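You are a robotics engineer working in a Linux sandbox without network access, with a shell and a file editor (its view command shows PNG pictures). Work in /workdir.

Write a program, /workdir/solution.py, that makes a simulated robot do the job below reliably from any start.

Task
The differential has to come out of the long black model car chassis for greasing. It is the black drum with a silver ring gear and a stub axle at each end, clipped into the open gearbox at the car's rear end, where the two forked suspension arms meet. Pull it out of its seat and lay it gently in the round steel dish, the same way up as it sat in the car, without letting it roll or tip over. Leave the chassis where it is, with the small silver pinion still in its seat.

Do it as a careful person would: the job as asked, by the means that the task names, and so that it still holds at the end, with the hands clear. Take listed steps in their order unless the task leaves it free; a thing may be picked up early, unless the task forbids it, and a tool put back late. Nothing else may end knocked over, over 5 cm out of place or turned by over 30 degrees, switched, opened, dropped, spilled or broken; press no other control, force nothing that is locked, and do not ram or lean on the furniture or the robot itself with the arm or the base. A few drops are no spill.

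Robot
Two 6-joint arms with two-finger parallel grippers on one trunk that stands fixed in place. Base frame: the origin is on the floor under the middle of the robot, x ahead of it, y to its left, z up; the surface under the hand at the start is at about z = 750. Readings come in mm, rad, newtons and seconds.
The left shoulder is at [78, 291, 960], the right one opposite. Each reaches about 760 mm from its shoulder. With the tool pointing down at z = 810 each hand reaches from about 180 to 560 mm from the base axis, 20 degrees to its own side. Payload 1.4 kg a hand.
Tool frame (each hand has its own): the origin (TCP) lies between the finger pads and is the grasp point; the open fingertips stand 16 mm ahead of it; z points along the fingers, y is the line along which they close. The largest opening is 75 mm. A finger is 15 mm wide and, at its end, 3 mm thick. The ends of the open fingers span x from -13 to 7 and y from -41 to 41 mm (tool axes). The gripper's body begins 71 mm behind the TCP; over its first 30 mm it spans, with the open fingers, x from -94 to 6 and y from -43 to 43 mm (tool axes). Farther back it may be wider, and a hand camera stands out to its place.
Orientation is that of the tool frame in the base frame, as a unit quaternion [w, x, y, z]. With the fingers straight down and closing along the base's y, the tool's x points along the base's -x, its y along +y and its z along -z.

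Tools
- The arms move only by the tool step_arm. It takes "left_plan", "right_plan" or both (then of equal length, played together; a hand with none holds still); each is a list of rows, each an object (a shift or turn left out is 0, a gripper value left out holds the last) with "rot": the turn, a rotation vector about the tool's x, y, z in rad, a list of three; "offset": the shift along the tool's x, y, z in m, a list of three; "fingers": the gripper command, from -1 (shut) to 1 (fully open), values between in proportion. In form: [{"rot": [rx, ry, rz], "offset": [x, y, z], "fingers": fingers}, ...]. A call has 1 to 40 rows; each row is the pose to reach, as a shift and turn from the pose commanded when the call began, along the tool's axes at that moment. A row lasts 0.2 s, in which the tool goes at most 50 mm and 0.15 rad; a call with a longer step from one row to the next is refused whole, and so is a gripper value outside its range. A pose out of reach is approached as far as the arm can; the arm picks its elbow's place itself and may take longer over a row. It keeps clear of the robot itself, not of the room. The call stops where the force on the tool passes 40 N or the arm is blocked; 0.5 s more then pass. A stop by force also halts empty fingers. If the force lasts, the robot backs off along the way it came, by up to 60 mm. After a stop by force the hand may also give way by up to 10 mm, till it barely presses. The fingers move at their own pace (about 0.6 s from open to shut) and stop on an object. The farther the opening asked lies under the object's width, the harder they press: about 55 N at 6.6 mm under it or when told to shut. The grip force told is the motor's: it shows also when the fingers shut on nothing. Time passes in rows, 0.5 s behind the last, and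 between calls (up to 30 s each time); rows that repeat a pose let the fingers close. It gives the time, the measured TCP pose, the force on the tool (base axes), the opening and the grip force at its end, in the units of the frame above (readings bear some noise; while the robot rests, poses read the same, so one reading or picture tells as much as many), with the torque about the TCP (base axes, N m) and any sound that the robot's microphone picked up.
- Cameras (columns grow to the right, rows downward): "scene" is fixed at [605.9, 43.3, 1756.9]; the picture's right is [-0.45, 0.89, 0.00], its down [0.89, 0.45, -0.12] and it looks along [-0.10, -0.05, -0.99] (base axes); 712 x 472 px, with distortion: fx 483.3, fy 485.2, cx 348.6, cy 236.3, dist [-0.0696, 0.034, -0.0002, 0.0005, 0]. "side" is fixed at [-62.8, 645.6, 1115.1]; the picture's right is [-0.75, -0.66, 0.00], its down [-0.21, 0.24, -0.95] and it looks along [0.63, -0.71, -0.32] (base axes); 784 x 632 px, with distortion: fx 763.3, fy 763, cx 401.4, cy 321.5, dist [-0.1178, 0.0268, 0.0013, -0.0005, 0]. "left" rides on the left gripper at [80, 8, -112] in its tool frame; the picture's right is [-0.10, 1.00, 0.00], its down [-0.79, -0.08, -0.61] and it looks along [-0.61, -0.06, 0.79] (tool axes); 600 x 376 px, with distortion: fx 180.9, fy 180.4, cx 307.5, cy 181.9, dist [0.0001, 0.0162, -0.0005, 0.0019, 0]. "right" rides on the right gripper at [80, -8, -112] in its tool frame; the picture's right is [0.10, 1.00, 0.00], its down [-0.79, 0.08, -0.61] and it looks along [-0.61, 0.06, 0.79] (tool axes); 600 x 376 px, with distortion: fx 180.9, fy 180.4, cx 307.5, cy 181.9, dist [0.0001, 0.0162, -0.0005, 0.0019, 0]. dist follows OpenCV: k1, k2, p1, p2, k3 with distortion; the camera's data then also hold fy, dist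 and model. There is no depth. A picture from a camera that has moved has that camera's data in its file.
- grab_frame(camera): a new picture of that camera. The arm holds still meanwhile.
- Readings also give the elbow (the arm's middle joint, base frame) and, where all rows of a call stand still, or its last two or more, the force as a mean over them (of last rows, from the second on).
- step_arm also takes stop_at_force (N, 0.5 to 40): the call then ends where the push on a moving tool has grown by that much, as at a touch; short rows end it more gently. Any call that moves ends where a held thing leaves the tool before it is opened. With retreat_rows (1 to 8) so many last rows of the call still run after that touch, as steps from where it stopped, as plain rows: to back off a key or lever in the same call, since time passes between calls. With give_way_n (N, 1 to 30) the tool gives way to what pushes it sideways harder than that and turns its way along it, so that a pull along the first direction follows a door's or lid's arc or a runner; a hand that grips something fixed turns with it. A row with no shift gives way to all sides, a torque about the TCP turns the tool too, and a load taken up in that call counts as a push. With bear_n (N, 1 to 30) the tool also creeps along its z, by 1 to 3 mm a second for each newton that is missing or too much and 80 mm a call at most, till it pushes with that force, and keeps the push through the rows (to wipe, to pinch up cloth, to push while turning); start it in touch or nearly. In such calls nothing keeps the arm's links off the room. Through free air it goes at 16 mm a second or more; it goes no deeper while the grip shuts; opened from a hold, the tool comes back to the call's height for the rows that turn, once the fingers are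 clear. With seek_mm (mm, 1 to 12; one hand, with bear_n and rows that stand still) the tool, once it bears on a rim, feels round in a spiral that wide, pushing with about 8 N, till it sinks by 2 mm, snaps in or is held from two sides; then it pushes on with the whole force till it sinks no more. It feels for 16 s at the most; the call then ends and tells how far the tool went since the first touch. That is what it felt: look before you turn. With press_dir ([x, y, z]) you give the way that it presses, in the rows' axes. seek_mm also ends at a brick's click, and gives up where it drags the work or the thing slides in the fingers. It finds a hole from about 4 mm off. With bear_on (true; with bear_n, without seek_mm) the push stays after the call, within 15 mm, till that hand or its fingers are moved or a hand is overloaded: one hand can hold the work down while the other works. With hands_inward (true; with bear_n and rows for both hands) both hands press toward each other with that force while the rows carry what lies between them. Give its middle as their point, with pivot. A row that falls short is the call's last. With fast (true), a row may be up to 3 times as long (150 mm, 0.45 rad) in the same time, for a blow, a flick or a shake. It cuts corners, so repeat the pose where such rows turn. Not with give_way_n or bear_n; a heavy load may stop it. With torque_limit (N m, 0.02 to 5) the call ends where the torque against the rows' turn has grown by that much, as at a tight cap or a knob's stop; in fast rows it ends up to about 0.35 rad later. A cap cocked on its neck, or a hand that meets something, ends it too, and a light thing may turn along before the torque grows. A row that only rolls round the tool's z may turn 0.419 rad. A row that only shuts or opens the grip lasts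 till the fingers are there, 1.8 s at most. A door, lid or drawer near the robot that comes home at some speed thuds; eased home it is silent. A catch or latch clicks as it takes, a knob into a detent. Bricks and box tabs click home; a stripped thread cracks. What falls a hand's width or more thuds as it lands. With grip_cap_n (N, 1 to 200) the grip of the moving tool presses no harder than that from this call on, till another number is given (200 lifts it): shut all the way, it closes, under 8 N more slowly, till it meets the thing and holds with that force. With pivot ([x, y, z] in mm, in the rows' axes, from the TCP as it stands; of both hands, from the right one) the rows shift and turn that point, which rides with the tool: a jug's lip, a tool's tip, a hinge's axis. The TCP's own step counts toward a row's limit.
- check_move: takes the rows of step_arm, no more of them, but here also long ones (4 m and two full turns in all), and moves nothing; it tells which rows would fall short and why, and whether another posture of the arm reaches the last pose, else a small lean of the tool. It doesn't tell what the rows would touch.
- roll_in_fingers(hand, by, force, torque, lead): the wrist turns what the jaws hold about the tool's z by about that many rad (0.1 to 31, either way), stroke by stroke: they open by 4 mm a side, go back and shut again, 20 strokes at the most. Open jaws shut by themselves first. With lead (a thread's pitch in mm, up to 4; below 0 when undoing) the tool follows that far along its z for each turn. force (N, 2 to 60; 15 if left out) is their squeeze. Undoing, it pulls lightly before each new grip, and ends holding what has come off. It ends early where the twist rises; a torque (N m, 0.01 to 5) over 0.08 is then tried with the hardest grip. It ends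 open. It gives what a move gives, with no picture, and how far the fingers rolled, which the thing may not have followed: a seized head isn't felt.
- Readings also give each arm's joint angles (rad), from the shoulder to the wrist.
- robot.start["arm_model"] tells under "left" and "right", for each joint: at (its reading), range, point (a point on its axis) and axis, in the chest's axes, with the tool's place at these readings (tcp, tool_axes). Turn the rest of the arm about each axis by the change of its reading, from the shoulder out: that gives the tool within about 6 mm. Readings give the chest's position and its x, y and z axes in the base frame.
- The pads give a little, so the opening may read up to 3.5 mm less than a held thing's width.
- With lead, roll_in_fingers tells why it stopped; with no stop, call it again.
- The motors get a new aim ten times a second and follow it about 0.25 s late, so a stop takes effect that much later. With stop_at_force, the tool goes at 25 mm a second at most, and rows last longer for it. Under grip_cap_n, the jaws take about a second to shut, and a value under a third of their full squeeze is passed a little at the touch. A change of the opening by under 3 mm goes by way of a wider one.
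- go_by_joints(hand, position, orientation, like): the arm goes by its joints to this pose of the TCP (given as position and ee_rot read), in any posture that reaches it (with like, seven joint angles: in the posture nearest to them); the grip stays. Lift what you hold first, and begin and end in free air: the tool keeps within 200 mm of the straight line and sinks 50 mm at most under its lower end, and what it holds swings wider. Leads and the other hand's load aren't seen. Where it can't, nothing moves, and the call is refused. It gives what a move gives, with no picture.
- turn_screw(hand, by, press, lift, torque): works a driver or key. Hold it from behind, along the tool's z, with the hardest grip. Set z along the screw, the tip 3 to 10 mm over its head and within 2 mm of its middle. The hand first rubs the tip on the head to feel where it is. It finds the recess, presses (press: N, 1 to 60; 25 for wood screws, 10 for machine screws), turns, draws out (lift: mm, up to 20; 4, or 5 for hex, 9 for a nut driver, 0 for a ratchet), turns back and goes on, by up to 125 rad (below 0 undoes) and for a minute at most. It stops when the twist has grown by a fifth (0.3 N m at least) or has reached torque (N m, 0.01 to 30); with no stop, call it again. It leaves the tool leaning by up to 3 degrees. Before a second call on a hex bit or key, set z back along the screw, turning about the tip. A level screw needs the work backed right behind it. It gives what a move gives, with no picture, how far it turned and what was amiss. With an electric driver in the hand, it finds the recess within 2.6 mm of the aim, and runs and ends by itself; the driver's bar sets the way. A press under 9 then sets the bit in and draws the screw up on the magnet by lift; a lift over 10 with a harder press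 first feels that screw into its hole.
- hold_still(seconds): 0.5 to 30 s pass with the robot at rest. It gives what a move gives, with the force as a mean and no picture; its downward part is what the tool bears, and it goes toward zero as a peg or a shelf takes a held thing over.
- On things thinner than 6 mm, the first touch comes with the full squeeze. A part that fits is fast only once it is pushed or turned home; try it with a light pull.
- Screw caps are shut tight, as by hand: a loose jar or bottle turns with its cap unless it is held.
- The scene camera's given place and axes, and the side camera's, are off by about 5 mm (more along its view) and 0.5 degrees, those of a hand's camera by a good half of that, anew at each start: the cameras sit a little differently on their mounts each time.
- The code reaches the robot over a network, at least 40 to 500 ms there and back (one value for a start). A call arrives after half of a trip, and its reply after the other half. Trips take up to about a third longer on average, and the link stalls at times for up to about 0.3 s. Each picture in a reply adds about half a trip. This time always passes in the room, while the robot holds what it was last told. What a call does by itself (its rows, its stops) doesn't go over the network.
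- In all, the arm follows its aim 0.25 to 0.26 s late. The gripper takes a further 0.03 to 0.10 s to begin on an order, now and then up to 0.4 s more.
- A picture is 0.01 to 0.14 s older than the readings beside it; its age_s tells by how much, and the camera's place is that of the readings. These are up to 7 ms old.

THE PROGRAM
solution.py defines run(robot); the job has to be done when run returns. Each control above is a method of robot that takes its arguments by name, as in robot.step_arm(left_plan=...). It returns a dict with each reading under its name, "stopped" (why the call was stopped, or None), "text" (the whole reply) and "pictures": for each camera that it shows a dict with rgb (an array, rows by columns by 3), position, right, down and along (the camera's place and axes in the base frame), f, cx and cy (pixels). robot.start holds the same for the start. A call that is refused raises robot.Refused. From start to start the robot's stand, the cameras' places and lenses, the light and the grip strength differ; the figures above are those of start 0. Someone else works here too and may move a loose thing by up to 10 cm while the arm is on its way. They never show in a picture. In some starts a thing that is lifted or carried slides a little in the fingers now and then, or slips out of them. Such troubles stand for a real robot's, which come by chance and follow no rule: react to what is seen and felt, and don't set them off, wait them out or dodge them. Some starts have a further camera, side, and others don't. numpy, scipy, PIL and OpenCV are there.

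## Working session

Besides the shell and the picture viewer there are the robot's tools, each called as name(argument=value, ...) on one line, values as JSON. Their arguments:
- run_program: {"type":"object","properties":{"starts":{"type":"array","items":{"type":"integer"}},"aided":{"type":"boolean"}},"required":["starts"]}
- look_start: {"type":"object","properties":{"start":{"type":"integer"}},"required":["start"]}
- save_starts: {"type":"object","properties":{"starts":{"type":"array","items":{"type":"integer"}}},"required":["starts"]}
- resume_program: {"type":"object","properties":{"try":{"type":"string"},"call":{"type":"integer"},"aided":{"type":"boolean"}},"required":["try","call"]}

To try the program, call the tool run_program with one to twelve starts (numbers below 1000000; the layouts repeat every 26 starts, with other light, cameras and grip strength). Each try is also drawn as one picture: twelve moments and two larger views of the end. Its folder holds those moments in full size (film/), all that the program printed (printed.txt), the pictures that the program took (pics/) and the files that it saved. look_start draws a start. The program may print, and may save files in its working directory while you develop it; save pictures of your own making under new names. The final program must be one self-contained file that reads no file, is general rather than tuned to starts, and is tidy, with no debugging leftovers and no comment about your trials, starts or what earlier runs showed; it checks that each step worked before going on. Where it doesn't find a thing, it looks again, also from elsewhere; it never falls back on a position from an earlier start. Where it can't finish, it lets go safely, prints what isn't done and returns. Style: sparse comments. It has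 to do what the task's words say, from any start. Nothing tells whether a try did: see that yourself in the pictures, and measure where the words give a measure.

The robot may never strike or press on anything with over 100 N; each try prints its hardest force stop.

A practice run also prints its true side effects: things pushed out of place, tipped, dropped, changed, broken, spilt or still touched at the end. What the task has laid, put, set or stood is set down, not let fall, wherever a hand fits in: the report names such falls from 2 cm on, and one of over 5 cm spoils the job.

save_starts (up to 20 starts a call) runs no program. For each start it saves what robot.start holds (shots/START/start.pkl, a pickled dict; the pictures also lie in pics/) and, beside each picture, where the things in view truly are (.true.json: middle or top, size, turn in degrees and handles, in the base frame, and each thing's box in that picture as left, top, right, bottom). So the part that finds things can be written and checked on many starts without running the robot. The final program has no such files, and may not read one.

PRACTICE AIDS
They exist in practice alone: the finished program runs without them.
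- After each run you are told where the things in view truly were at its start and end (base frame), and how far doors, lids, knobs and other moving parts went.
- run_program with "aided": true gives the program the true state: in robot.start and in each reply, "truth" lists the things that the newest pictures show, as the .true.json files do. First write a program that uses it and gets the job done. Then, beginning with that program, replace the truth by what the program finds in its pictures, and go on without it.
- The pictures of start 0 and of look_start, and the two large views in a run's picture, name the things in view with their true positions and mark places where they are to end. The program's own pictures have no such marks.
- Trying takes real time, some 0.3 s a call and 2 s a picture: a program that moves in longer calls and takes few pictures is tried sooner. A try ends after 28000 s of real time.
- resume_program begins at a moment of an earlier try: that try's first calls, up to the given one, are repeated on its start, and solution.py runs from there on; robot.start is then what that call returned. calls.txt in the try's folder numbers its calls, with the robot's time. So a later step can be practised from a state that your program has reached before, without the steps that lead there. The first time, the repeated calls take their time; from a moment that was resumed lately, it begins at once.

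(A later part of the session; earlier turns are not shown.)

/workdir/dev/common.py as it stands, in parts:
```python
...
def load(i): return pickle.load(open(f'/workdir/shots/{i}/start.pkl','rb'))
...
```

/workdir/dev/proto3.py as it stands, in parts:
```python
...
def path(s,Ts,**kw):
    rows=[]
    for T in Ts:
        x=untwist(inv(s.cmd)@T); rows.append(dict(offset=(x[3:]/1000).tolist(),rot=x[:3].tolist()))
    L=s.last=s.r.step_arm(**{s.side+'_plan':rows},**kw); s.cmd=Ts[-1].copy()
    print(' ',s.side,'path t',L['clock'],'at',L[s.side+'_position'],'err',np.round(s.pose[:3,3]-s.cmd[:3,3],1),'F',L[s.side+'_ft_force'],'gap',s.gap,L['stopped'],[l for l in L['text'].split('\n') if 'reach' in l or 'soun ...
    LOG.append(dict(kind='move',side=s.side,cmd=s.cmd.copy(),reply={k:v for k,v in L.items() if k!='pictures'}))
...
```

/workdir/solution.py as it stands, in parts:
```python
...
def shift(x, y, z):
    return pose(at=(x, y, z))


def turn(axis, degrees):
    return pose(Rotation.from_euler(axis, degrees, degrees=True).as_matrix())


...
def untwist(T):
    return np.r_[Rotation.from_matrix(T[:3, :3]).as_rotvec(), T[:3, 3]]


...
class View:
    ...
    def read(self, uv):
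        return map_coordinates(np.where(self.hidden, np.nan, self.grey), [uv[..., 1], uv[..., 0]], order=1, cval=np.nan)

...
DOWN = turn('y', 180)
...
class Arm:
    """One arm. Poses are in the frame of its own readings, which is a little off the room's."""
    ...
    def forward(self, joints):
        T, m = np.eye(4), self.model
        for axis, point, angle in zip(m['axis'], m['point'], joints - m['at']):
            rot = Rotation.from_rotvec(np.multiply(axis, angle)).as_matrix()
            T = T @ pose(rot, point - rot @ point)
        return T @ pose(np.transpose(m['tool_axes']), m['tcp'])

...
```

```bash
cd /workdir; cat > /tmp/a.py <<'E'
import pickle,numpy as np,sys
L=pickle.load(open(f'/workdir/runs/{sys.argv[1]}/log.pkl','rb'))
t0,t1=float(sys.argv[2]),float(sys.argv[3])
for e in L:
    r=e.get('reply')
    if r and 'clock' in r and t0<=r['clock']<=t1:
        print(e['kind'],r['clock'],r.get('left_position'),r.get('left_ee_rot'),r.get('left_ft_force'),r.get('left_joint angles'),r.get('left_elbow'),len(e.get('args',{}).get('left_plan',[])),(r.get('stopped') or '')[:50])
E
python3 /tmp/a.py 026_start28 100 150; cat runs/026_start28/printed.txt | tail -20 | cut -c1-200
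```

```text
step_arm 100.2 [431.0, -19.8, 808.1] [0.084, 0.683, 0.722, -0.074] [5.9, -5.7, -0.5] [0.723, 0.956, 0.0, 1.091, 0.93, 1.419, -0.78] [237.0, 143.9, 1112.0] 5 
step_arm 101.2 [430.5, -21.2, 808.5] [0.088, 0.682, 0.722, -0.078] [5.7, -4.3, -0.2] [0.721, 0.951, 0.0, 1.101, 0.92, 1.408, -0.78] [235.9, 145.0, 1113.2] 2 
step_arm 103.0 [431.1, -21.5, 809.9] [0.088, 0.682, 0.722, -0.08] [2.4, -2.5, 0.0] [0.721, 0.949, 0.0, 1.096, 0.923, 1.405, -0.78] [236.2, 144.9, 1114.1] 5 
step_arm 105.3 [429.3, -20.1, 831.5] [0.083, 0.682, 0.722, -0.081] [0.0, -0.6, -0.4] [0.721, 0.93, 0.0, 1.044, 1.005, 1.405, -0.78] [234.1, 147.1, 1117.9] 6 stopped in row 6 (left hand): the held thing left 
step_arm 107.3 [428.8, -19.7, 831.5] [0.081, 0.682, 0.722, -0.08] [-2.7, 2.8, -0.6] [0.721, 0.93, 0.0, 1.045, 1.007, 1.405, -0.78] [234.1, 147.1, 1117.9] 5 
step_arm 109.4 [427.6, -19.0, 873.9] [0.076, 0.683, 0.722, -0.08] [-1.8, 1.1, -2.3] [0.721, 0.916, 0.0, 0.902, 1.175, 1.405, -0.782] [232.1, 148.9, 1121.0] 8 
step_arm 114.8 [293.0, 329.9, 880.8] [-0.001, -0.571, 0.821, -0.001] [2.5, 0.0, -0.3] [-0.281, 0.033, 0.0, 2.199, 0.913, 1.567, 0.934] [88.1, 307.9, 1224.0] 24 
hold_still 117.4 [292.9, 329.8, 880.7] [-0.001, -0.571, 0.821, -0.001] [2.8, 0.5, -0.3] [-0.281, 0.033, 0.0, 2.199, 0.913, 1.567, 0.934] [86.8, 308.2, 1223.8] 0 
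step_arm 121.0 [428.7, -11.2, 871.7] [0.028, -0.005, 0.999, -0.023] [-13.9, 10.0, -3.8] [0.646, 1.042, 0.0, 0.686, 1.342, 1.569, 0.654] [258.2, 151.1, 1092.9] 13 
step_arm 123.9 [468.4, -35.2, 869.6] [0.09, 0.0, 0.994, -0.067] [-15.4, 10.9, -5.4] [0.637, 1.138, 0.0, 0.51, 1.269, 1.569, 0.637] [269.1, 145.0, 1071.0] 2 
step_arm 126.7 [479.7, -41.2, 848.0] [0.106, 0.042, 0.991, -0.07] [4.6, -3.5, -1.6] [0.641, 1.196, 0.0, 0.483, 1.206, 1.574, 0.557] [273.0, 141.0, 1057.0] 9 stopped in row 3 (left hand): the force on the too
step_arm 128.2 [474.4, -37.5, 847.3] [0.096, 0.042, 0.992, -0.064] [5.1, -3.6, 0.1] [0.641, 1.196, 0.0, 0.483, 1.232, 1.574, 0.557] [273.0, 141.0, 1057.0] 5 
step_arm 129.3 [475.3, -37.8, 834.4] [0.094, 0.042, 0.993, -0.061] [1.6, -1.3, -2.8] [0.642, 1.203, 0.0, 0.52, 1.194, 1.578, 0.557] [273.0, 140.9, 1055.2] 5 stopped in row 3 (left hand): the force on the too
step_arm 130.9 [474.4, -35.7, 836.2] [0.091, 0.041, 0.993, -0.059] [5.0, -4.5, -0.8] [0.639, 1.204, 0.0, 0.51, 1.211, 1.576, 0.555] [273.9, 141.1, 1055.1] 5 
step_arm 132.3 [468.5, -30.7, 820.9] [0.073, 0.041, 0.995, -0.047] [3.0, -1.4, -4.7] [0.637, 1.225, 0.0, 0.527, 1.215, 1.576, 0.557] [276.0, 140.0, 1049.0] 7 stopped in row 3 (left hand): the force on the too
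step_arm 133.9 [472.6, -33.9, 834.1] [0.089, 0.041, 0.993, -0.058] [11.5, -7.7, -0.5] [0.639, 1.182, 0.0, 0.562, 1.183, 1.576, 0.557] [271.9, 142.0, 1060.0] 5 
step_arm 135.8 [471.2, -33.9, 833.4] [0.085, 0.042, 0.994, -0.055] [-4.3, 2.8, -7.9] [0.641, 1.201, 0.0, 0.527, 1.211, 1.578, 0.557] [273.0, 140.9, 1055.0] 9 stopped in row 6 (left hand): the force on the too
step_arm 137.4 [479.5, -39.6, 851.7] [0.11, 0.041, 0.991, -0.071] [11.7, -7.5, 0.7] [0.639, 1.161, 0.0, 0.538, 1.18, 1.578, 0.557] [270.1, 144.1, 1065.0] 5 
step_arm 139.1 [474.0, -35.7, 849.3] [0.098, 0.041, 0.992, -0.062] [-11.0, 7.9, -8.7] [0.641, 1.168, 0.0, 0.529, 1.211, 1.578, 0.555] [270.9, 143.2, 1063.1] 7 stopped in row 5 (left hand): the force on the too
step_arm 140.7 [481.8, -41.4, 871.4] [0.124, 0.041, 0.988, -0.08] [8.5, -5.8, 0.5] [0.641, 1.129, 0.0, 0.524, 1.192, 1.578, 0.555] [267.0, 145.1, 1072.8] 5 
step_arm 142.0 [479.1, -39.8, 860.6] [0.112, 0.041, 0.99, -0.072] [-1.4, 1.7, -4.5] [0.641, 1.164, 0.0, 0.494, 1.216, 1.578, 0.557] [271.0, 143.1, 1064.0] 5 stopped in row 4 (left hand): the force on the too
step_arm 143.6 [480.4, -40.8, 871.5] [0.12, 0.041, 0.989, -0.077] [-5.2, 4.1, -4.6] [0.641, 1.143, 0.0, 0.494, 1.218, 1.578, 0.555] [269.1, 143.9, 1069.1] 5 
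step_arm 144.6 [481.2, -41.5, 866.1] [0.12, 0.041, 0.989, -0.077] [4.0, -3.3, -2.4] [0.641, 1.143, 0.0, 0.518, 1.196, 1.578, 0.557] [269.1, 144.0, 1070.2] 4 stopped in row 3 (left hand): the force on the too
step_arm 146.2 [477.8, -38.9, 863.2] [0.111, 0.041, 0.99, -0.071] [9.2, -6.9, 0.4] [0.641, 1.157, 0.0, 0.499, 1.222, 1.578, 0.557] [269.7, 144.0, 1066.0] 5 
step_arm 147.4 [483.0, -42.7, 871.0] [0.124, 0.042, 0.988, -0.08] [9.7, -7.6, 1.5] [0.641, 1.15, 0.0, 0.485, 1.21, 1.578, 0.555] [269.0, 144.0, 1067.8] 3 stopped in row 3 (left hand): the force on the too
Trying again, as the left arm forced drop.
Trying again, as the left arm stopped in row 6 (left hand): the held thing left the tool; the commanded pose is now the measured one.
Trying again, as the left arm stopped in row 3 (left hand): the force on the tool passed its limit at 40 N (the readings are from after the stop); the commanded pose is now the measured one.
Trying again, as the left arm stopped in row 3 (left hand): the force on the tool passed its limit at 40 N (the readings are from after the stop); the commanded pose is now the measured one.
Trying again, as the left arm stopped in row 3 (left hand): the force on the tool passed its limit at 40 N (the readings are from after the stop); the commanded pose is now the measured one.
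Trying again, as the left arm stopped in row 6 (left hand): the force on the tool passed its limit at 40 N (the readings are from after the stop); the commanded pose is now the measured one.
Trying again, as the left arm stopped in row 5 (left hand): the force on the tool passed its limit at 40 N (the readings are from after the stop); the commanded pose is now the measured one.
Trying again, as the left arm stopped in row 4 (left hand): the force on the tool passed its limit at 40 N (the readings are from after the stop); the commanded pose is now the measured one.
Not done: the differential is not laid in the dish, as the left arm stopped in row 3 (left hand): the force on the tool passed its limit at 40 N (the readings are from after the stop); the commanded p
```

View /workdir/runs/026_start28/film.png

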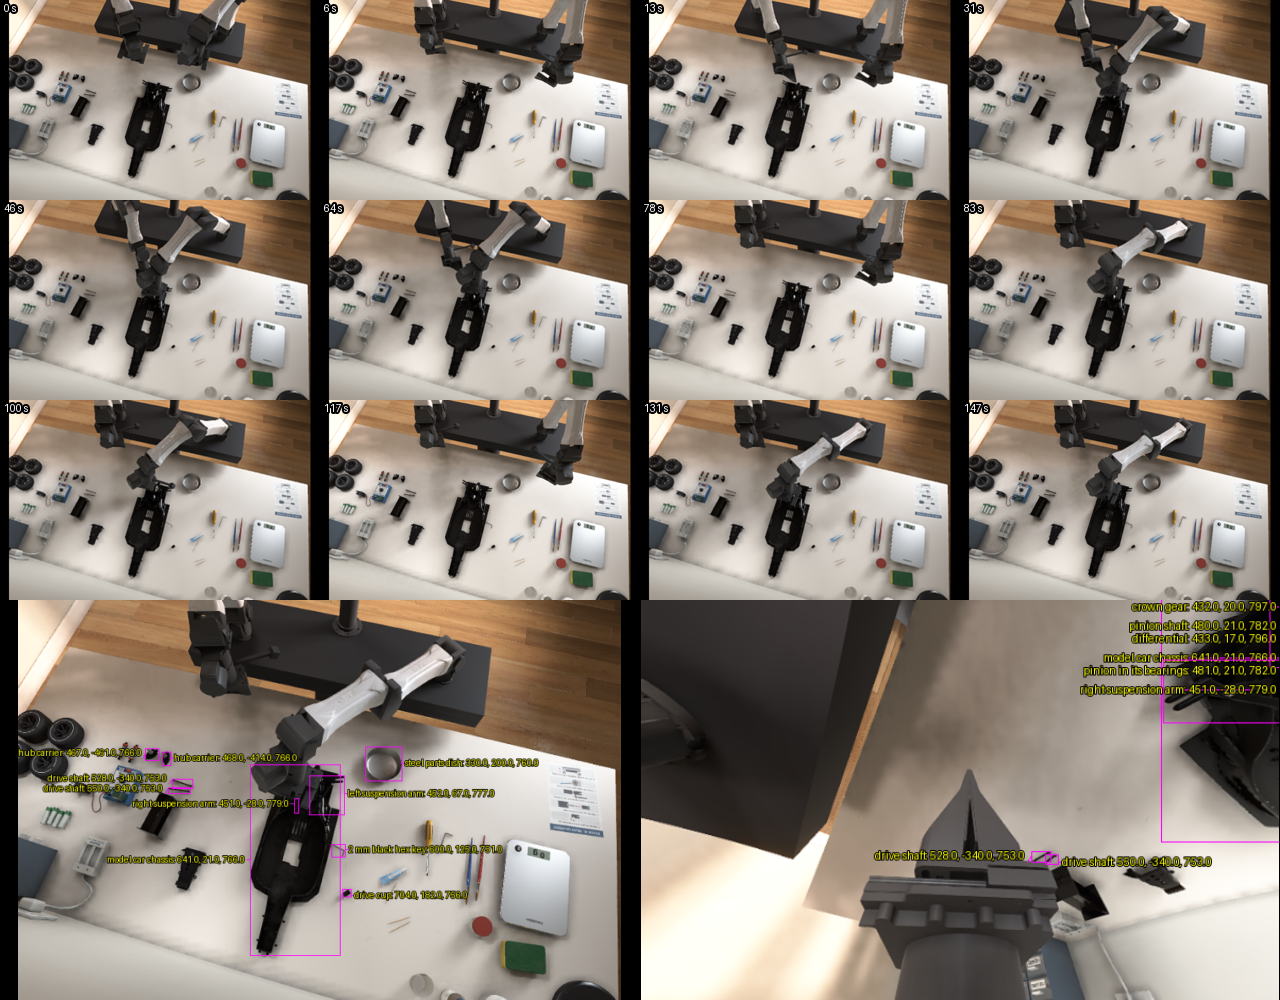

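```bash
cd /workdir; cat > /tmp/b.py <<'E'
import pickle,numpy as np,sys,glob
from scipy.spatial.transform import Rotation as R
L=pickle.load(open('/workdir/runs/026_start28/log.pkl','rb'))
m=L[0]['reply']['arm_model']['left']
for k,v in m.items(): print(k,np.round(v,2).tolist())
for d in sorted(glob.glob('/workdir/runs/02[1-6]*')):
    try: L=pickle.load(open(d+'/log.pkl','rb'))
    except Exception as e: print(d,e); continue
    rs=[e['reply'] for e in L if 'reply' in e and 'left_joint angles' in e['reply']]
    el=np.array([r['left_joint angles'][3] for r in rs]); i=el.argmin()
    er=np.array([r['right_joint angles'][3] for r in rs])
    print(d[-13:],'min elbow',el[i],rs[i]['clock'],rs[i]['left_position'],'right',er.min(), 'n<0.8',(el<0.8).sum(), 'stops',[(r['clock'],r['left_joint angles'][3]) for r in rs if r.get('stopped') and 'force on' in r['stopped']])
E
python3 /tmp/b.py
```

```text
at [0.47, 0.15, 0.0, 1.68, 1.31, 1.56, 0.47]
range [[-2.58, 3.02], [-1.54, 2.06], [0.0, 0.0], [0.03, 3.05], [-1.54, 1.54], [0.03, 3.11], [-2.06, 2.06]]
point [[60.0, 300.0, -40.9], [77.8, 290.9, 0.0], [77.8, 290.9, 0.0], [112.2, 273.5, 261.2], [337.2, 159.6, 257.8], [373.1, 141.4, 184.2], [338.0, 158.8, 148.5]]
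axis [[0.0, 0.0, -1.0], [0.45, 0.89, 0.0], [0.0, 0.0, 0.0], [0.45, 0.89, 0.0], [0.45, 0.89, 0.0], [0.89, -0.45, 0.01], [-0.0, 0.01, 1.0]]Traceback (most recent call last):
  File "/tmp/b.py", line 5, in <module>
    for k,v in m.items(): print(k,np.round(v,2).tolist())
                                  ~~~~~~~~^^^^^
    return _wrapfunc(a, 'round', decimals=decimals, out=out)
    return _wrapit(obj, method, *args, **kwds)
    result = getattr(arr, method)(*args, **kwds)
numpy._core._exceptions._UFuncOutputCastingError: Cannot cast ufunc 'multiply' output from dtype('float64') to dtype('bool') with casting rule 'same_kind'
```

```bash
cd /workdir; sed -i 's/print(k,np.round(v,2).tolist())/print(k,v)/' /tmp/b.py; python3 /tmp/b.py | tail -n +5 | cut -c1-220
```

```text
slides [False, False, False, False, False, False, False]
tcp [294.5, 157.0, 17.4]
tool_axes [[-1.0, -0.0002, -0.0039], [-0.0001, 0.9999, -0.0135], [0.0039, -0.0135, -0.9999]]
s/021_start12 min elbow 1.473 76.2 [405.5, 30.7, 823.6] right 1.567 n<0.8 0 stops []
s/021_start19 min elbow 0.421 104.4 [445.0, 7.1, 860.4] right 1.602 n<0.8 2 stops []
ns/021_start4 min elbow 1.459 0.0 [295.4, 155.5, 1024.7] right 1.503 n<0.8 0 stops []
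s/022_start19 min elbow 1.145 182.0 [402.0, 169.8, 815.1] right 1.602 n<0.8 0 stops []
s/023_start21 min elbow 1.218 28.4 [454.0, 30.7, 839.6] right 1.581 n<0.8 0 stops []
s/023_start22 min elbow 1.183 17.9 [462.4, 20.8, 872.5] right 1.566 n<0.8 0 stops []
s/023_start23 min elbow 1.299 27.4 [451.8, 14.1, 846.7] right 1.611 n<0.8 0 stops []
s/024_start19 min elbow 0.867 284.5 [474.1, 234.3, 814.5] right 1.602 n<0.8 0 stops []
s/024_start22 min elbow 0.654 293.1 [494.8, 226.3, 811.3] right 1.566 n<0.8 4 stops []
s/025_start22 min elbow 0.302 189.8 [538.6, 104.4, 831.7] right 1.566 n<0.8 18 stops []
s/025_start24 min elbow 0.394 230.5 [482.6, 253.6, 770.0] right 1.538 n<0.8 12 stops []
s/025_start25 min elbow 0.51 102.6 [453.0, 22.5, 872.2] right 1.407 n<0.8 27 stops []
s/025_start26 min elbow 0.667 137.7 [486.1, 296.9, 816.7] right 1.478 n<0.8 1 stops []
s/026_start27 min elbow 0.981 140.3 [447.5, 221.8, 816.3] right 1.641 n<0.8 0 stops []
s/026_start28 min elbow 0.483 126.7 [479.7, -41.2, 848.0] right 1.555 n<0.8 19 stops [(126.7, 0.483), (129.3, 0.52), (132.3, 0.527), (135.8, 0.527), (139.1, 0.529), (142.0, 0.494), (144.6, 0.518), (147.4, 0.485)]
s/026_start29 min elbow 0.663 173.5 [482.0, 302.5, 811.9] right 1.428 n<0.8 2 stops []
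s/026_start30 min elbow 0.967 147.6 [450.3, 215.1, 811.5] right 1.503 n<0.8 0 stops []
s/026_start31 min elbow 0.545 84.3 [430.9, -9.0, 855.6] right 1.573 n<0.8 10 stops []
s/026_start32 min elbow 0.611 293.0 [485.1, 305.5, 817.7] right 1.534 n<0.8 18 stops []
```

```bash
cd /workdir; cat > /tmp/c.py <<'E'
import pickle,numpy as np,sys
from scipy.spatial.transform import Rotation as R
L=pickle.load(open(f'/workdir/runs/{sys.argv[1]}/log.pkl','rb'))
t0,t1=float(sys.argv[2]),float(sys.argv[3])
def P(r):
    w,x,y,z=r['left_ee_rot'];T=np.eye(4);T[:3,:3]=R.from_quat([x,y,z,w]).as_matrix();T[:3,3]=r['left_position'];return T
aim=P(L[0]['reply']); t=0
for e in L[1:]:
    r=e.get('reply')
    if e['kind']=='check_move' and t0<=t<=t1: print('   check',r['text'][:300].replace('\n',' | '))
    if e['kind']=='step_arm':
        t=r['clock']
        if 'left_plan' in e['args']:
            x=e['args']['left_plan'][-1];D=np.eye(4);D[:3,:3]=R.from_rotvec(x['rot']).as_matrix();D[:3,3]=np.array(x['offset'])*1000
            aim=aim@D
        if t0<=t<=t1: print(t,'aim',aim[:3,3].round(),aim[:3,2].round(2),'is',P(r)[:3,3].round(),P(r)[:3,2].round(2),r['left_joint angles'][3], '|', r['text'][:150].replace('\n',' | '))
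        if r['stopped'] or 'out of reach' in r['text']: aim=P(r)
E
python3 /tmp/c.py 026_start28 68 90;  python3 /tmp/c.py 026_start28 105 130
```

```text
68.6 aim [408.   2. 847.] [ 0.45 -0.07 -0.89] is [408.   3. 842.] [ 0.44 -0.07 -0.9 ] 1.646 | clock: 68.6 | left_position: [407.6, 2.6, 841.5] | left_ee_rot: [0.224, -0.016, 0.974, -0.038] | left_ft_force: [4.6, -4.1, -0.9] | left_ft_torque: [0.02, 0.1
70.2 aim [408.   3. 842.] [ 0.44 -0.07 -0.9 ] is [408.   3. 841.] [ 0.44 -0.07 -0.9 ] 1.646 | clock: 70.2 | left_position: [407.5, 2.6, 841.4] | left_ee_rot: [0.223, -0.015, 0.974, -0.038] | left_ft_force: [3.0, -3.0, -0.3] | left_mean force: [3.93, -3
71.9 aim [408.   3. 880.] [ 0.44 -0.07 -0.9 ] is [406.   3. 878.] [ 0.44 -0.06 -0.9 ] 1.573 | clock: 71.9 | left_position: [406.0, 3.0, 877.8] | left_ee_rot: [0.224, -0.017, 0.974, -0.035] | left_ft_force: [-0.3, 1.6, -2.6] | left_ft_torque: [-0.03, -0
75.1 aim [290. 330. 880.] [ 0.  0. -1.] is [288. 330. 881.] [ 0.01  0.   -1.  ] 2.229 | clock: 75.1 | left_position: [288.3, 330.2, 881.3] | left_ee_rot: [0.007, -0.575, 0.818, -0.002] | left_ft_force: [2.6, -0.5, -0.4] | left_ft_torque: [0.08, -
   check every row is in reach
81.3 aim [420.  -4. 872.] [ 0. -0. -1.] is [441. -19. 885.] [ 0.11 -0.08 -0.99] 0.616 | clock: 81.3 | left_position: [441.4, -18.7, 885.2] | left_ee_rot: [0.054, -0.006, 0.998, -0.04] | left_ft_force: [-14.1, 10.7, -4.0] | left_ft_torque: [-0.47,
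   check every row is in reach
84.2 aim [410.   2. 872.] [ 0. -0. -1.] is [414.  -0. 876.] [ 0.02 -0.01 -1.  ] 0.766 | clock: 84.2 | left_position: [413.7, -0.0, 875.9] | left_ee_rot: [0.009, -0.005, 1.0, -0.005] | left_ft_force: [11.2, -6.3, 1.7] | left_ft_torque: [0.03, 0.04
   check left hand would fall short: row 1 (row 1: joint 4 at its end (1 is at the shoulder); short by 25.0 mm and 0.803 rad; another posture of the arm reaches the last pose)
   check left hand would fall short: row 1, 2 (row 1: joint 6 at its end (1 is at the shoulder); short by 6.0 mm and 0.175 rad; no clear posture reaches the last pose from here; it does with the tool turned by [-0.367, 0.367, 0.0] rad about the base axes)
   check every row is in reach
89.4 aim [434. -23. 856.] [ 0.   -0.24 -0.97] is [436. -22. 855.] [ 0.01 -0.23 -0.97] 0.939 | clock: 89.4 | left_position: [435.7, -21.8, 855.2] | left_ee_rot: [0.086, 0.698, 0.707, -0.077] | left_ft_force: [7.0, -5.3, 0.7] | left_ft_torque: [0.04, -0.
105.3 aim [431. -21. 836.] [ 0.   -0.24 -0.97] is [429. -20. 832.] [ 0.01 -0.23 -0.97] 1.044 | clock: 105.3 | left_position: [429.3, -20.1, 831.5] | left_ee_rot: [0.083, 0.682, 0.722, -0.081] | left_ft_force: [0.0, -0.6, -0.4] | left_ft_torque: [0.0, -0
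107.3 aim [429. -20. 832.] [ 0.01 -0.23 -0.97] is [429. -20. 832.] [ 0.01 -0.23 -0.97] 1.045 | clock: 107.3 | left_position: [428.8, -19.7, 831.5] | left_ee_rot: [0.081, 0.682, 0.722, -0.08] | left_ft_force: [-2.7, 2.8, -0.6] | left_mean force: [-3.4, 2
109.4 aim [429. -20. 880.] [ 0.01 -0.23 -0.97] is [428. -19. 874.] [ 0.   -0.22 -0.98] 0.902 | clock: 109.4 | left_position: [427.6, -19.0, 873.9] | left_ee_rot: [0.076, 0.683, 0.722, -0.08] | left_ft_force: [-1.8, 1.1, -2.3] | left_ft_torque: [-0.02, -
114.8 aim [290. 330. 880.] [ 0.  0. -1.] is [293. 330. 881.] [-0. -0. -1.] 2.199 | clock: 114.8 | left_position: [293.0, 329.9, 880.8] | left_ee_rot: [-0.001, -0.571, 0.821, -0.001] | left_ft_force: [2.5, 0.0, -0.3] | left_ft_torque: [-0.03,
   check every row is in reach
121.0 aim [418.  -2. 862.] [ 0. -0. -1.] is [429. -11. 872.] [ 0.06 -0.05 -1.  ] 0.686 | clock: 121.0 | left_position: [428.7, -11.2, 871.7] | left_ee_rot: [0.028, -0.005, 0.999, -0.023] | left_ft_force: [-13.9, 10.0, -3.8] | left_ft_torque: [-0.2
   check every row is in reach
123.9 aim [428.  -2. 862.] [ 0. -0. -1.] is [468. -35. 870.] [ 0.18 -0.13 -0.97] 0.51 | clock: 123.9 | left_position: [468.4, -35.2, 869.6] | left_ee_rot: [0.09, 0.0, 0.994, -0.067] | left_ft_force: [-15.4, 10.9, -5.4] | left_ft_torque: [-0.95, -
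   check every row is in reach
126.7 aim [418.  -2. 862.] [ 0. -0. -1.] is [480. -41. 848.] [ 0.2  -0.15 -0.97] 0.483 | clock: 126.7 | left_position: [479.7, -41.2, 848.0] | left_ee_rot: [0.106, 0.042, 0.991, -0.07] | left_ft_force: [4.6, -3.5, -1.6] | left_ft_torque: [-0.03, -
128.2 aim [480. -41. 848.] [ 0.2  -0.15 -0.97] is [474. -38. 847.] [ 0.19 -0.14 -0.97] 0.483 | clock: 128.2 | left_position: [474.4, -37.5, 847.3] | left_ee_rot: [0.096, 0.042, 0.992, -0.064] | left_ft_force: [5.1, -3.6, 0.1] | left_mean force: [5.03, -
129.3 aim [480. -41. 880.] [ 0.2  -0.15 -0.97] is [475. -38. 834.] [ 0.18 -0.13 -0.97] 0.52 | clock: 129.3 | left_position: [475.3, -37.8, 834.4] | left_ee_rot: [0.094, 0.042, 0.993, -0.061] | left_ft_force: [1.6, -1.3, -2.8] | left_ft_torque: [-0.08, 
```

```bash
cd /workdir; cat > /tmp/d.py <<'E'
import pickle,numpy as np,sys,glob
from scipy.spatial.transform import Rotation as R
def P(r):
    w,x,y,z=r['left_ee_rot'];T=np.eye(4);T[:3,:3]=R.from_quat([x,y,z,w]).as_matrix();T[:3,3]=r['left_position'];return T
rows=[]
for d in sorted(glob.glob('/workdir/runs/02[1-6]*')):
  L=pickle.load(open(d+'/log.pkl','rb'))
  if 'left_ee_rot' not in L[0]['reply']: continue
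  aim=P(L[0]['reply'])
  for e in L[1:]:
    r=e.get('reply')
    if e['kind']=='step_arm':
        if 'left_plan' in e['args']:
            x=e['args']['left_plan'][-1];D=np.eye(4);D[:3,:3]=R.from_rotvec(x['rot']).as_matrix();D[:3,3]=np.array(x['offset'])*1000
            aim=aim@D
        q=r['left_joint angles']
        ang=np.degrees(np.linalg.norm(R.from_matrix(aim[:3,:3].T@P(r)[:3,:3]).as_rotvec()))
        if (q[3]<0.8 or q[4]>1.33) and not r['stopped'] and r['clock']>8: print(d[-11:],r['clock'],'aim',aim[:3,3].round(),'off',(P(r)[:3,3]-aim[:3,3]).round(),round(ang,1),q,r['left_ft_force'],'OOR' if 'out of reach' in r['text'] else '')
        if r['stopped'] or 'out of reach' in r['text']: aim=P(r)
E
python3 /tmp/d.py | awk 'NR%2==1' | cut -c1-170
```

```text
021_start19 100.5 aim [432.  15. 865.] off [ 0. -1.  1.] 0.6 [0.6, 1.096, 0.0, 0.611, 1.438, 1.569, 0.609] [-9.1, 6.8, -1.1] 
024_start19 284.5 aim [474. 231. 808.] off [1. 3. 7.] 1.3 [0.291, 1.119, 0.0, 0.867, 1.363, 1.895, -0.07] [-7.6, 2.9, -0.2] 
024_start22 253.6 aim [457. 247. 791.] off [ 4. -1.  7.] 1.7 [0.155, 1.176, 0.0, 0.812, 1.431, 1.667, 0.164] [-7.0, 1.5, 0.4] 
024_start22 255.9 aim [454. 248. 786.] off [ 1. -0.  1.] 1.0 [0.154, 1.183, 0.0, 0.852, 1.407, 1.665, 0.159] [3.7, -1.5, -1.2] 
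024_start22 258.6 aim [454. 248. 782.] off [ 1. -0.  4.] 1.0 [0.152, 1.183, 0.0, 0.853, 1.403, 1.665, 0.159] [-1.7, 0.2, 0.7] 
024_start22 261.3 aim [454. 248. 778.] off [ 3. -0.  7.] 1.3 [0.152, 1.183, 0.0, 0.855, 1.393, 1.665, 0.159] [-1.2, 0.3, -0.2] 
024_start22 264.0 aim [454. 248. 774.] off [ 4. -0.  9.] 1.7 [0.152, 1.187, 0.0, 0.853, 1.384, 1.665, 0.159] [0.3, -0.9, 1.5] 
024_start22 266.7 aim [454. 248. 770.] off [ 5. -0.  8.] 1.8 [0.152, 1.196, 0.0, 0.855, 1.374, 1.665, 0.159] [-0.3, -0.3, 1.4] 
024_start22 269.4 aim [454. 248. 766.] off [ 4. -0. 10.] 1.6 [0.152, 1.199, 0.0, 0.859, 1.37, 1.665, 0.157] [-6.2, 1.4, 1.9] 
024_start22 272.1 aim [454. 248. 768.] off [ 4. -0.  8.] 1.6 [0.152, 1.199, 0.0, 0.857, 1.372, 1.663, 0.157] [0.4, -0.9, 1.8] 
024_start22 275.7 aim [454. 245. 782.] off [-1.  3. -2.] 0.6 [0.154, 1.197, 0.0, 0.855, 1.398, 1.66, 0.155] [-2.0, 0.0, -1.1] 
024_start22 290.6 aim [475. 230. 809.] off [17. -4.  1.] 8.7 [0.236, 1.208, 0.0, 0.665, 1.433, 1.812, 0.248] [-14.0, 4.1, -2.2] OOR
024_start22 293.1 aim [492. 227. 870.] off [  3.  -0. -59.] 0.6 [0.234, 1.21, 0.0, 0.654, 1.433, 1.812, 0.248] [-8.7, 2.9, -1.7] OOR
025_start22 189.8 aim [518. 106. 856.] off [ 20.  -1. -25.] 8.3 [0.36, 1.314, 0.0, 0.302, 1.381, 1.574, 0.363] [-2.8, 1.2, -2.7] 
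025_start22 209.5 aim [451.  35. 913.] off [-10.  11. -15.] 0.8 [0.658, 0.96, 0.0, 0.747, 1.433, 1.571, -0.798] [-7.8, 6.1, -2.5] 
025_start22 212.6 aim [451.  35. 913.] off [ -9.  11. -15.] 0.8 [0.656, 0.96, 0.0, 0.745, 1.433, 1.571, -0.798] [-7.4, 5.0, -2.3] 
025_start22 237.4 aim [518. 106. 866.] off [ 15.  -5. -12.] 8.6 [0.436, 1.265, 0.0, 0.312, 1.414, 1.574, -0.433] [-4.2, 1.8, -0.7] OOR
025_start22 243.8 aim [442.  50. 866.] off [-16.   9.  -8.] 6.1 [0.604, 1.08, 0.0, 0.698, 1.468, 1.553, -0.279] [8.7, -6.2, -0.6] 
025_start22 258.0 aim [442.  50. 856.] off [-12.  11.  15.] 2.3 [0.525, 0.953, 0.0, 0.869, 1.358, 1.573, 0.525] [-3.7, 2.9, -0.8] 
025_start22 268.2 aim [442.  50. 856.] off [-13.   9.  14.] 2.3 [0.604, 0.986, 0.0, 0.81, 1.384, 1.567, -0.269] [-5.9, 4.6, -0.9] 
025_start22 282.7 aim [442.  50. 866.] off [-12.   9.  16.] 2.3 [0.527, 0.96, 0.0, 0.815, 1.405, 1.573, 0.531] [2.2, -1.0, 0.5] 
025_start22 289.9 aim [442.  50. 866.] off [-13.  10.  14.] 2.2 [0.602, 0.983, 0.0, 0.777, 1.421, 1.569, -0.265] [-6.8, 4.9, -0.9] 
025_start22 294.4 aim [442.  50. 880.] off [-3.  3. 13.] 0.4 [0.602, 1.012, 0.0, 0.663, 1.463, 1.569, -0.265] [-8.1, 4.8, -2.2] 
025_start22 314.8 aim [442.  50. 856.] off [-12.   8.  15.] 2.3 [0.606, 1.0, 0.0, 0.784, 1.4, 1.569, -0.267] [-7.8, 5.4, -0.9] 
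025_start22 319.3 aim [442.  50. 880.] off [-1.  0. 15.] 0.8 [0.606, 1.016, 0.0, 0.651, 1.461, 1.569, -0.265] [-6.9, 6.0, -2.0] 
025_start24 230.5 aim [479. 250. 815.] off [  4.   4. -45.] 1.0 [0.098, 1.44, 0.0, 0.394, 1.587, 1.557, 0.065] [-1.9, -0.1, 3.4] 
025_start24 248.2 aim [449. 233. 869.] off [  8.  11. -78.] 2.3 [0.188, 1.264, 0.0, 0.693, 1.527, 1.751, 0.253] [5.4, -1.0, -2.5] OOR
025_start24 253.0 aim [457. 245. 785.] off [ 0. -1.  5.] 0.9 [0.175, 1.225, 0.0, 0.761, 1.477, 1.726, 0.29] [-0.7, -0.2, -0.7] 
025_start24 257.6 aim [454. 251. 764.] off [ 5. -3. 15.] 2.2 [0.175, 1.258, 0.0, 0.745, 1.461, 1.747, 0.279] [-4.5, -1.1, 2.3] 
025_start24 261.4 aim [454. 251. 777.] off [ 1. -3.  2.] 1.2 [0.175, 1.26, 0.0, 0.747, 1.477, 1.749, 0.279] [4.9, -1.2, -1.7] 
025_start24 293.6 aim [481. 250. 811.] off [-1. -1. 12.] 2.5 [0.103, 1.197, 0.0, 0.651, 1.513, 1.548, 0.086] [-5.7, -0.2, -0.5] 
025_start25 221.9 aim [480. 248. 808.] off [ 8. -2. -6.] 3.6 [0.115, 1.246, 0.0, 0.623, 1.47, 1.564, 0.058] [-15.3, 0.6, -1.4] 
025_start25 257.4 aim [463. 250. 803.] off [ 6. -3. -9.] 6.9 [0.148, 1.244, 0.0, 0.691, 1.484, 1.66, 0.154] [9.1, -2.1, -2.0] OOR
025_start25 260.0 aim [468. 247. 792.] off [-3.  1.  0.] 0.7 [0.148, 1.246, 0.0, 0.705, 1.487, 1.66, 0.147] [5.5, -0.9, -2.2] 
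025_start25 263.1 aim [468. 247. 788.] off [-6.  1.  2.] 1.6 [0.148, 1.248, 0.0, 0.717, 1.487, 1.66, 0.145] [0.5, -1.0, -0.2] 
025_start25 266.1 aim [468. 247. 783.] off [-7.  2.  5.] 1.7 [0.148, 1.25, 0.0, 0.721, 1.487, 1.66, 0.145] [1.8, -0.9, 0.8] 
025_start25 269.2 aim [468. 247. 779.] off [-11.   2.   6.] 2.6 [0.148, 1.25, 0.0, 0.738, 1.484, 1.66, 0.145] [-2.7, 0.2, -0.1] 
025_start25 272.2 aim [468. 247. 775.] off [-11.   2.   8.] 2.5 [0.148, 1.251, 0.0, 0.744, 1.473, 1.66, 0.145] [-0.7, -0.3, 0.5] 
025_start25 275.3 aim [468. 247. 771.] off [-10.   2.   9.] 2.3 [0.148, 1.253, 0.0, 0.75, 1.463, 1.66, 0.145] [1.1, -0.8, 1.4] 
025_start25 278.3 aim [468. 247. 767.] off [-10.   2.  10.] 2.3 [0.148, 1.257, 0.0, 0.756, 1.454, 1.66, 0.145] [3.6, 0.3, 0.8] 
025_start25 281.3 aim [468. 247. 763.] off [-12.   2.  14.] 2.6 [0.148, 1.255, 0.0, 0.761, 1.454, 1.66, 0.145] [5.1, -0.7, 3.3] 
025_start25 284.6 aim [468. 247. 767.] off [-12.   2.  10.] 2.7 [0.15, 1.255, 0.0, 0.761, 1.456, 1.66, 0.145] [-6.7, 0.8, 2.1] 
025_start25 287.6 aim [468. 244. 821.] off [ -4.   2. -30.] 1.0 [0.152, 1.246, 0.0, 0.707, 1.487, 1.66, 0.147] [-1.2, 1.0, -2.6] OOR
025_start25 398.7 aim [483. 249. 806.] off [ 7. -2. -5.] 3.9 [0.113, 1.253, 0.0, 0.613, 1.47, 1.56, 0.061] [-13.7, 0.8, -0.2] 
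025_start25 463.3 aim [482. 249. 815.] off [11. -3. -5.] 4.9 [0.113, 1.234, 0.0, 0.613, 1.471, 1.562, 0.07] [-14.8, 0.9, -0.9] 
026_start27 140.3 aim [447. 223. 809.] off [ 0. -2.  7.] 0.9 [0.164, 1.045, 0.0, 0.981, 1.358, 1.529, 0.168] [-7.5, 0.5, 0.4] 
026_start27 224.8 aim [433. 221. 795.] off [ 1. -2.  5.] 1.2 [0.202, 1.058, 0.0, 1.04, 1.333, 1.621, 0.257] [-7.2, 1.0, 0.3] 
026_start27 248.4 aim [424. 221. 829.] off [-4.  2. -5.] 0.5 [0.202, 1.033, 0.0, 1.018, 1.443, 1.614, 0.236] [0.9, -0.2, -1.1] 
026_start28 81.3 aim [420.  -4. 872.] off [ 22. -15.  13.] 7.7 [0.644, 1.051, 0.0, 0.616, 1.34, 1.574, 0.656] [-14.1, 10.7, -4.0] 
026_start28 121.0 aim [418.  -2. 862.] off [10. -9. 10.] 4.2 [0.646, 1.042, 0.0, 0.686, 1.342, 1.569, 0.654] [-13.9, 10.0, -3.8] 
026_start28 128.2 aim [480. -41. 848.] off [-5.  4. -1.] 1.3 [0.641, 1.196, 0.0, 0.483, 1.232, 1.574, 0.557] [5.1, -3.6, 0.1] 
026_start28 133.9 aim [469. -31. 821.] off [ 4. -3. 13.] 2.2 [0.639, 1.182, 0.0, 0.562, 1.183, 1.576, 0.557] [11.5, -7.7, -0.5] 
026_start28 140.7 aim [474. -36. 849.] off [ 8. -6. 22.] 3.7 [0.641, 1.129, 0.0, 0.524, 1.192, 1.578, 0.555] [8.5, -5.8, 0.5] 
026_start28 146.2 aim [481. -42. 866.] off [-3.  3. -3.] 1.2 [0.641, 1.157, 0.0, 0.499, 1.222, 1.578, 0.557] [9.2, -6.9, 0.4] 
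026_start29 242.1 aim [476. 303. 814.] off [ 1. -1.  5.] 1.6 [0.002, 1.183, 0.0, 0.696, 1.496, 1.576, -0.038] [-10.4, -0.7, 0.4] 
026_start31 77.0 aim [422.  12. 860.] off [ 0.  1. 10.] 1.2 [0.614, 0.986, 0.0, 0.803, 1.333, 1.571, 0.623] [-9.8, 7.0, -1.8] 
026_start31 84.3 aim [430. -11. 847.] off [1. 2. 9.] 0.9 [0.761, 1.152, 0.0, 0.545, 1.442, 1.576, -0.794] [-4.8, 4.9, -0.5] 
026_start31 88.3 aim [429.  -4. 806.] off [ 1. -0.  7.] 0.9 [0.761, 1.171, 0.0, 0.686, 1.312, 1.595, -0.796] [2.4, -2.4, 0.6] 
026_start31 91.8 aim [432.   2. 792.] off [ 2. -3. 11.] 1.4 [0.757, 1.201, 0.0, 0.67, 1.307, 1.613, -0.787] [-3.5, 2.6, 0.9] 
026_start31 95.2 aim [432.   2. 812.] off [-2.  1. -2.] 0.1 [0.757, 1.203, 0.0, 0.642, 1.36, 1.613, -0.787] [-1.8, 1.6, -2.0] 
026_start31 132.3 aim [481. 258. 806.] off [ 3. -1.  9.] 2.1 [0.084, 1.243, 0.0, 0.59, 1.534, 1.552, 0.093] [5.6, -0.5, 2.1] 
026_start32 243.8 aim [459. 302. 842.] off [0. 1. 3.] 1.2 [0.084, 1.087, 0.0, 0.815, 1.52, 1.82, 0.12] [-6.3, 1.8, 0.1] 
026_start32 248.1 aim [457. 293. 793.] off [ 4. -2.  7.] 0.8 [0.119, 1.187, 0.0, 0.815, 1.449, 1.838, 0.148] [0.7, -0.1, 1.1] 
026_start32 252.5 aim [454. 301. 783.] off [ 3. -3. -1.] 0.3 [0.108, 1.189, 0.0, 0.883, 1.382, 1.854, 0.14] [-1.3, 0.1, 0.4] 
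026_start32 256.1 aim [457. 305. 776.] off [ 2. -4.  3.] 0.8 [0.099, 1.194, 0.0, 0.885, 1.368, 1.861, 0.154] [-7.4, 0.4, 1.8] 
026_start32 259.6 aim [457. 305. 789.] off [ 3. -3. -4.] 0.5 [0.096, 1.199, 0.0, 0.852, 1.403, 1.861, 0.154] [-4.2, 0.1, -0.6] 
026_start32 293.0 aim [484. 307. 815.] off [ 1. -2.  3.] 2.3 [-0.009, 1.227, 0.0, 0.611, 1.525, 1.573, -0.023] [-10.3, 0.0, 0.5] OOR
026_start32 308.9 aim [468. 286. 813.] off [-2.  0.  1.] 0.5 [0.124, 1.199, 0.0, 0.728, 1.518, 1.829, 0.143] [-7.4, 1.4, 0.6] 
026_start32 312.9 aim [469. 293. 797.] off [ 1. -4.  0.] 0.5 [0.119, 1.265, 0.0, 0.672, 1.52, 1.841, 0.152] [0.8, -0.6, 1.8] 
026_start32 316.6 aim [472. 293. 807.] off [-3. -1. -9.] 1.0 [0.113, 1.248, 0.0, 0.696, 1.506, 1.85, 0.166] [1.8, 0.3, -2.5] 
026_start32 321.0 aim [468. 295. 788.] off [ 1. -2.  1.] 0.4 [0.113, 1.253, 0.0, 0.724, 1.47, 1.852, 0.159] [1.4, -0.1, 0.5] 
026_start32 325.1 aim [467. 300. 772.] off [ 1. -4.  7.] 0.6 [0.11, 1.26, 0.0, 0.756, 1.435, 1.859, 0.15] [-3.5, 0.3, 3.5] 
026_start32 328.6 aim [467. 300. 786.] off [-1. -3. -6.] 0.4 [0.108, 1.267, 0.0, 0.738, 1.457, 1.859, 0.147] [-4.7, 0.7, 0.0] 
026_start32 360.2 aim [482. 306. 814.] off [-1. -3. -1.] 1.2 [-0.003, 1.229, 0.0, 0.632, 1.522, 1.58, -0.023] [-8.4, 0.2, 0.3] OOR
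```

```bash
cd /workdir/dev; cat > /tmp/e.py <<'E'
import pickle,numpy as np,sys
sys.path.insert(0,'/workdir')
src=open('/workdir/solution.py').read().split('import pickle, builtins')[0]
exec(src)
from scipy.optimize import least_squares
L=pickle.load(open('/workdir/runs/026_start28/log.pkl','rb'))
class Rb: start=L[0]['reply']
a=Arm(Rb,'left')
def ik(T):
    T=shift(0,0,-960)@T
    def f(q):
        x=untwist(inv(a.forward(np.insert(q,2,0)))@T); return x*[200,200,200,1,1,1]
    s=least_squares(f,[0.2,0.6,1.5,1.0,1.57,0.2]); return np.insert(s.x,2,0),np.abs(s.fun).max()
for x,y in [(450,250),(420,250),(400,300),(380,330),(360,340),(340,350),(320,350),(300,340),(330,90),(300,60),(330,200),(280,200)]:
    out=[]
    for lean,dx,dz in ((-15,21,44),(-20,0,0),(-20,0,50),(0,0,80),(34,-28,44),(36,0,0)):
        q,e=ik(shift(x+dx,y,764+dz)@turn('y',-lean)@DOWN); out.append('%.2f/%.2f/%.2f%s'%(q[1],q[3],q[4],'!' if e>1 else ' '))
    print((x,y),*out)
E
python3 /tmp/e.py
```

```text
(450, 250) 1.21/0.70/1.49  1.27/0.80/1.42  1.20/0.74/1.55  0.73/1.38/1.04  0.28/2.33/-0.06  0.50/2.28/-0.26 
(420, 250) 1.02/1.06/1.32  1.11/1.13/1.26  1.02/1.09/1.38  0.61/1.57/0.96  0.19/2.46/-0.09  0.42/2.41/-0.32 
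(400, 300) 0.92/1.26/1.22  1.01/1.31/1.16  0.92/1.28/1.29  0.53/1.70/0.91  0.11/2.56/-0.12  0.37/2.52/-0.38 
(380, 330) 0.85/1.40/1.16  0.95/1.45/1.09  0.85/1.42/1.23  0.47/1.80/0.87  0.05/2.63/-0.12  0.32/2.60/-0.40 
(360, 340) 0.78/1.53/1.10  0.89/1.57/1.03  0.78/1.54/1.17  0.40/1.90/0.84  -0.02/2.70/-0.12  0.28/2.67/-0.43 
(340, 350) 0.71/1.64/1.05  0.83/1.69/0.97  0.72/1.66/1.11  0.34/1.99/0.81  -0.09/2.76/-0.10  0.24/2.74/-0.45 
(320, 350) 0.65/1.75/1.00  0.77/1.80/0.91  0.65/1.77/1.06  0.28/2.08/0.79  -0.18/2.83/-0.08  0.19/2.82/-0.48 
(300, 340) 0.59/1.87/0.95  0.72/1.91/0.86  0.59/1.88/1.02  0.20/2.17/0.77  -0.29/2.90/-0.05  0.13/2.91/-0.51 
(330, 90) 0.85/1.39/1.13  0.95/1.44/1.06  0.85/1.40/1.19  0.51/1.74/0.90  0.21/2.40/0.11  0.41/2.40/-0.14 
(300, 60) 0.81/1.46/1.09  0.92/1.51/1.01  0.81/1.47/1.14  0.49/1.77/0.88  0.23/2.36/0.20  0.42/2.37/-0.05 
(330, 200) 0.71/1.64/1.04  0.83/1.69/0.96  0.71/1.66/1.11  0.35/1.98/0.82  -0.05/2.71/-0.06  0.25/2.70/-0.39 
(280, 200) 0.56/1.91/0.92  0.70/1.95/0.83  0.56/1.92/0.99  0.19/2.19/0.77  -0.24/2.85/0.03  0.13/2.87/-0.41 
```

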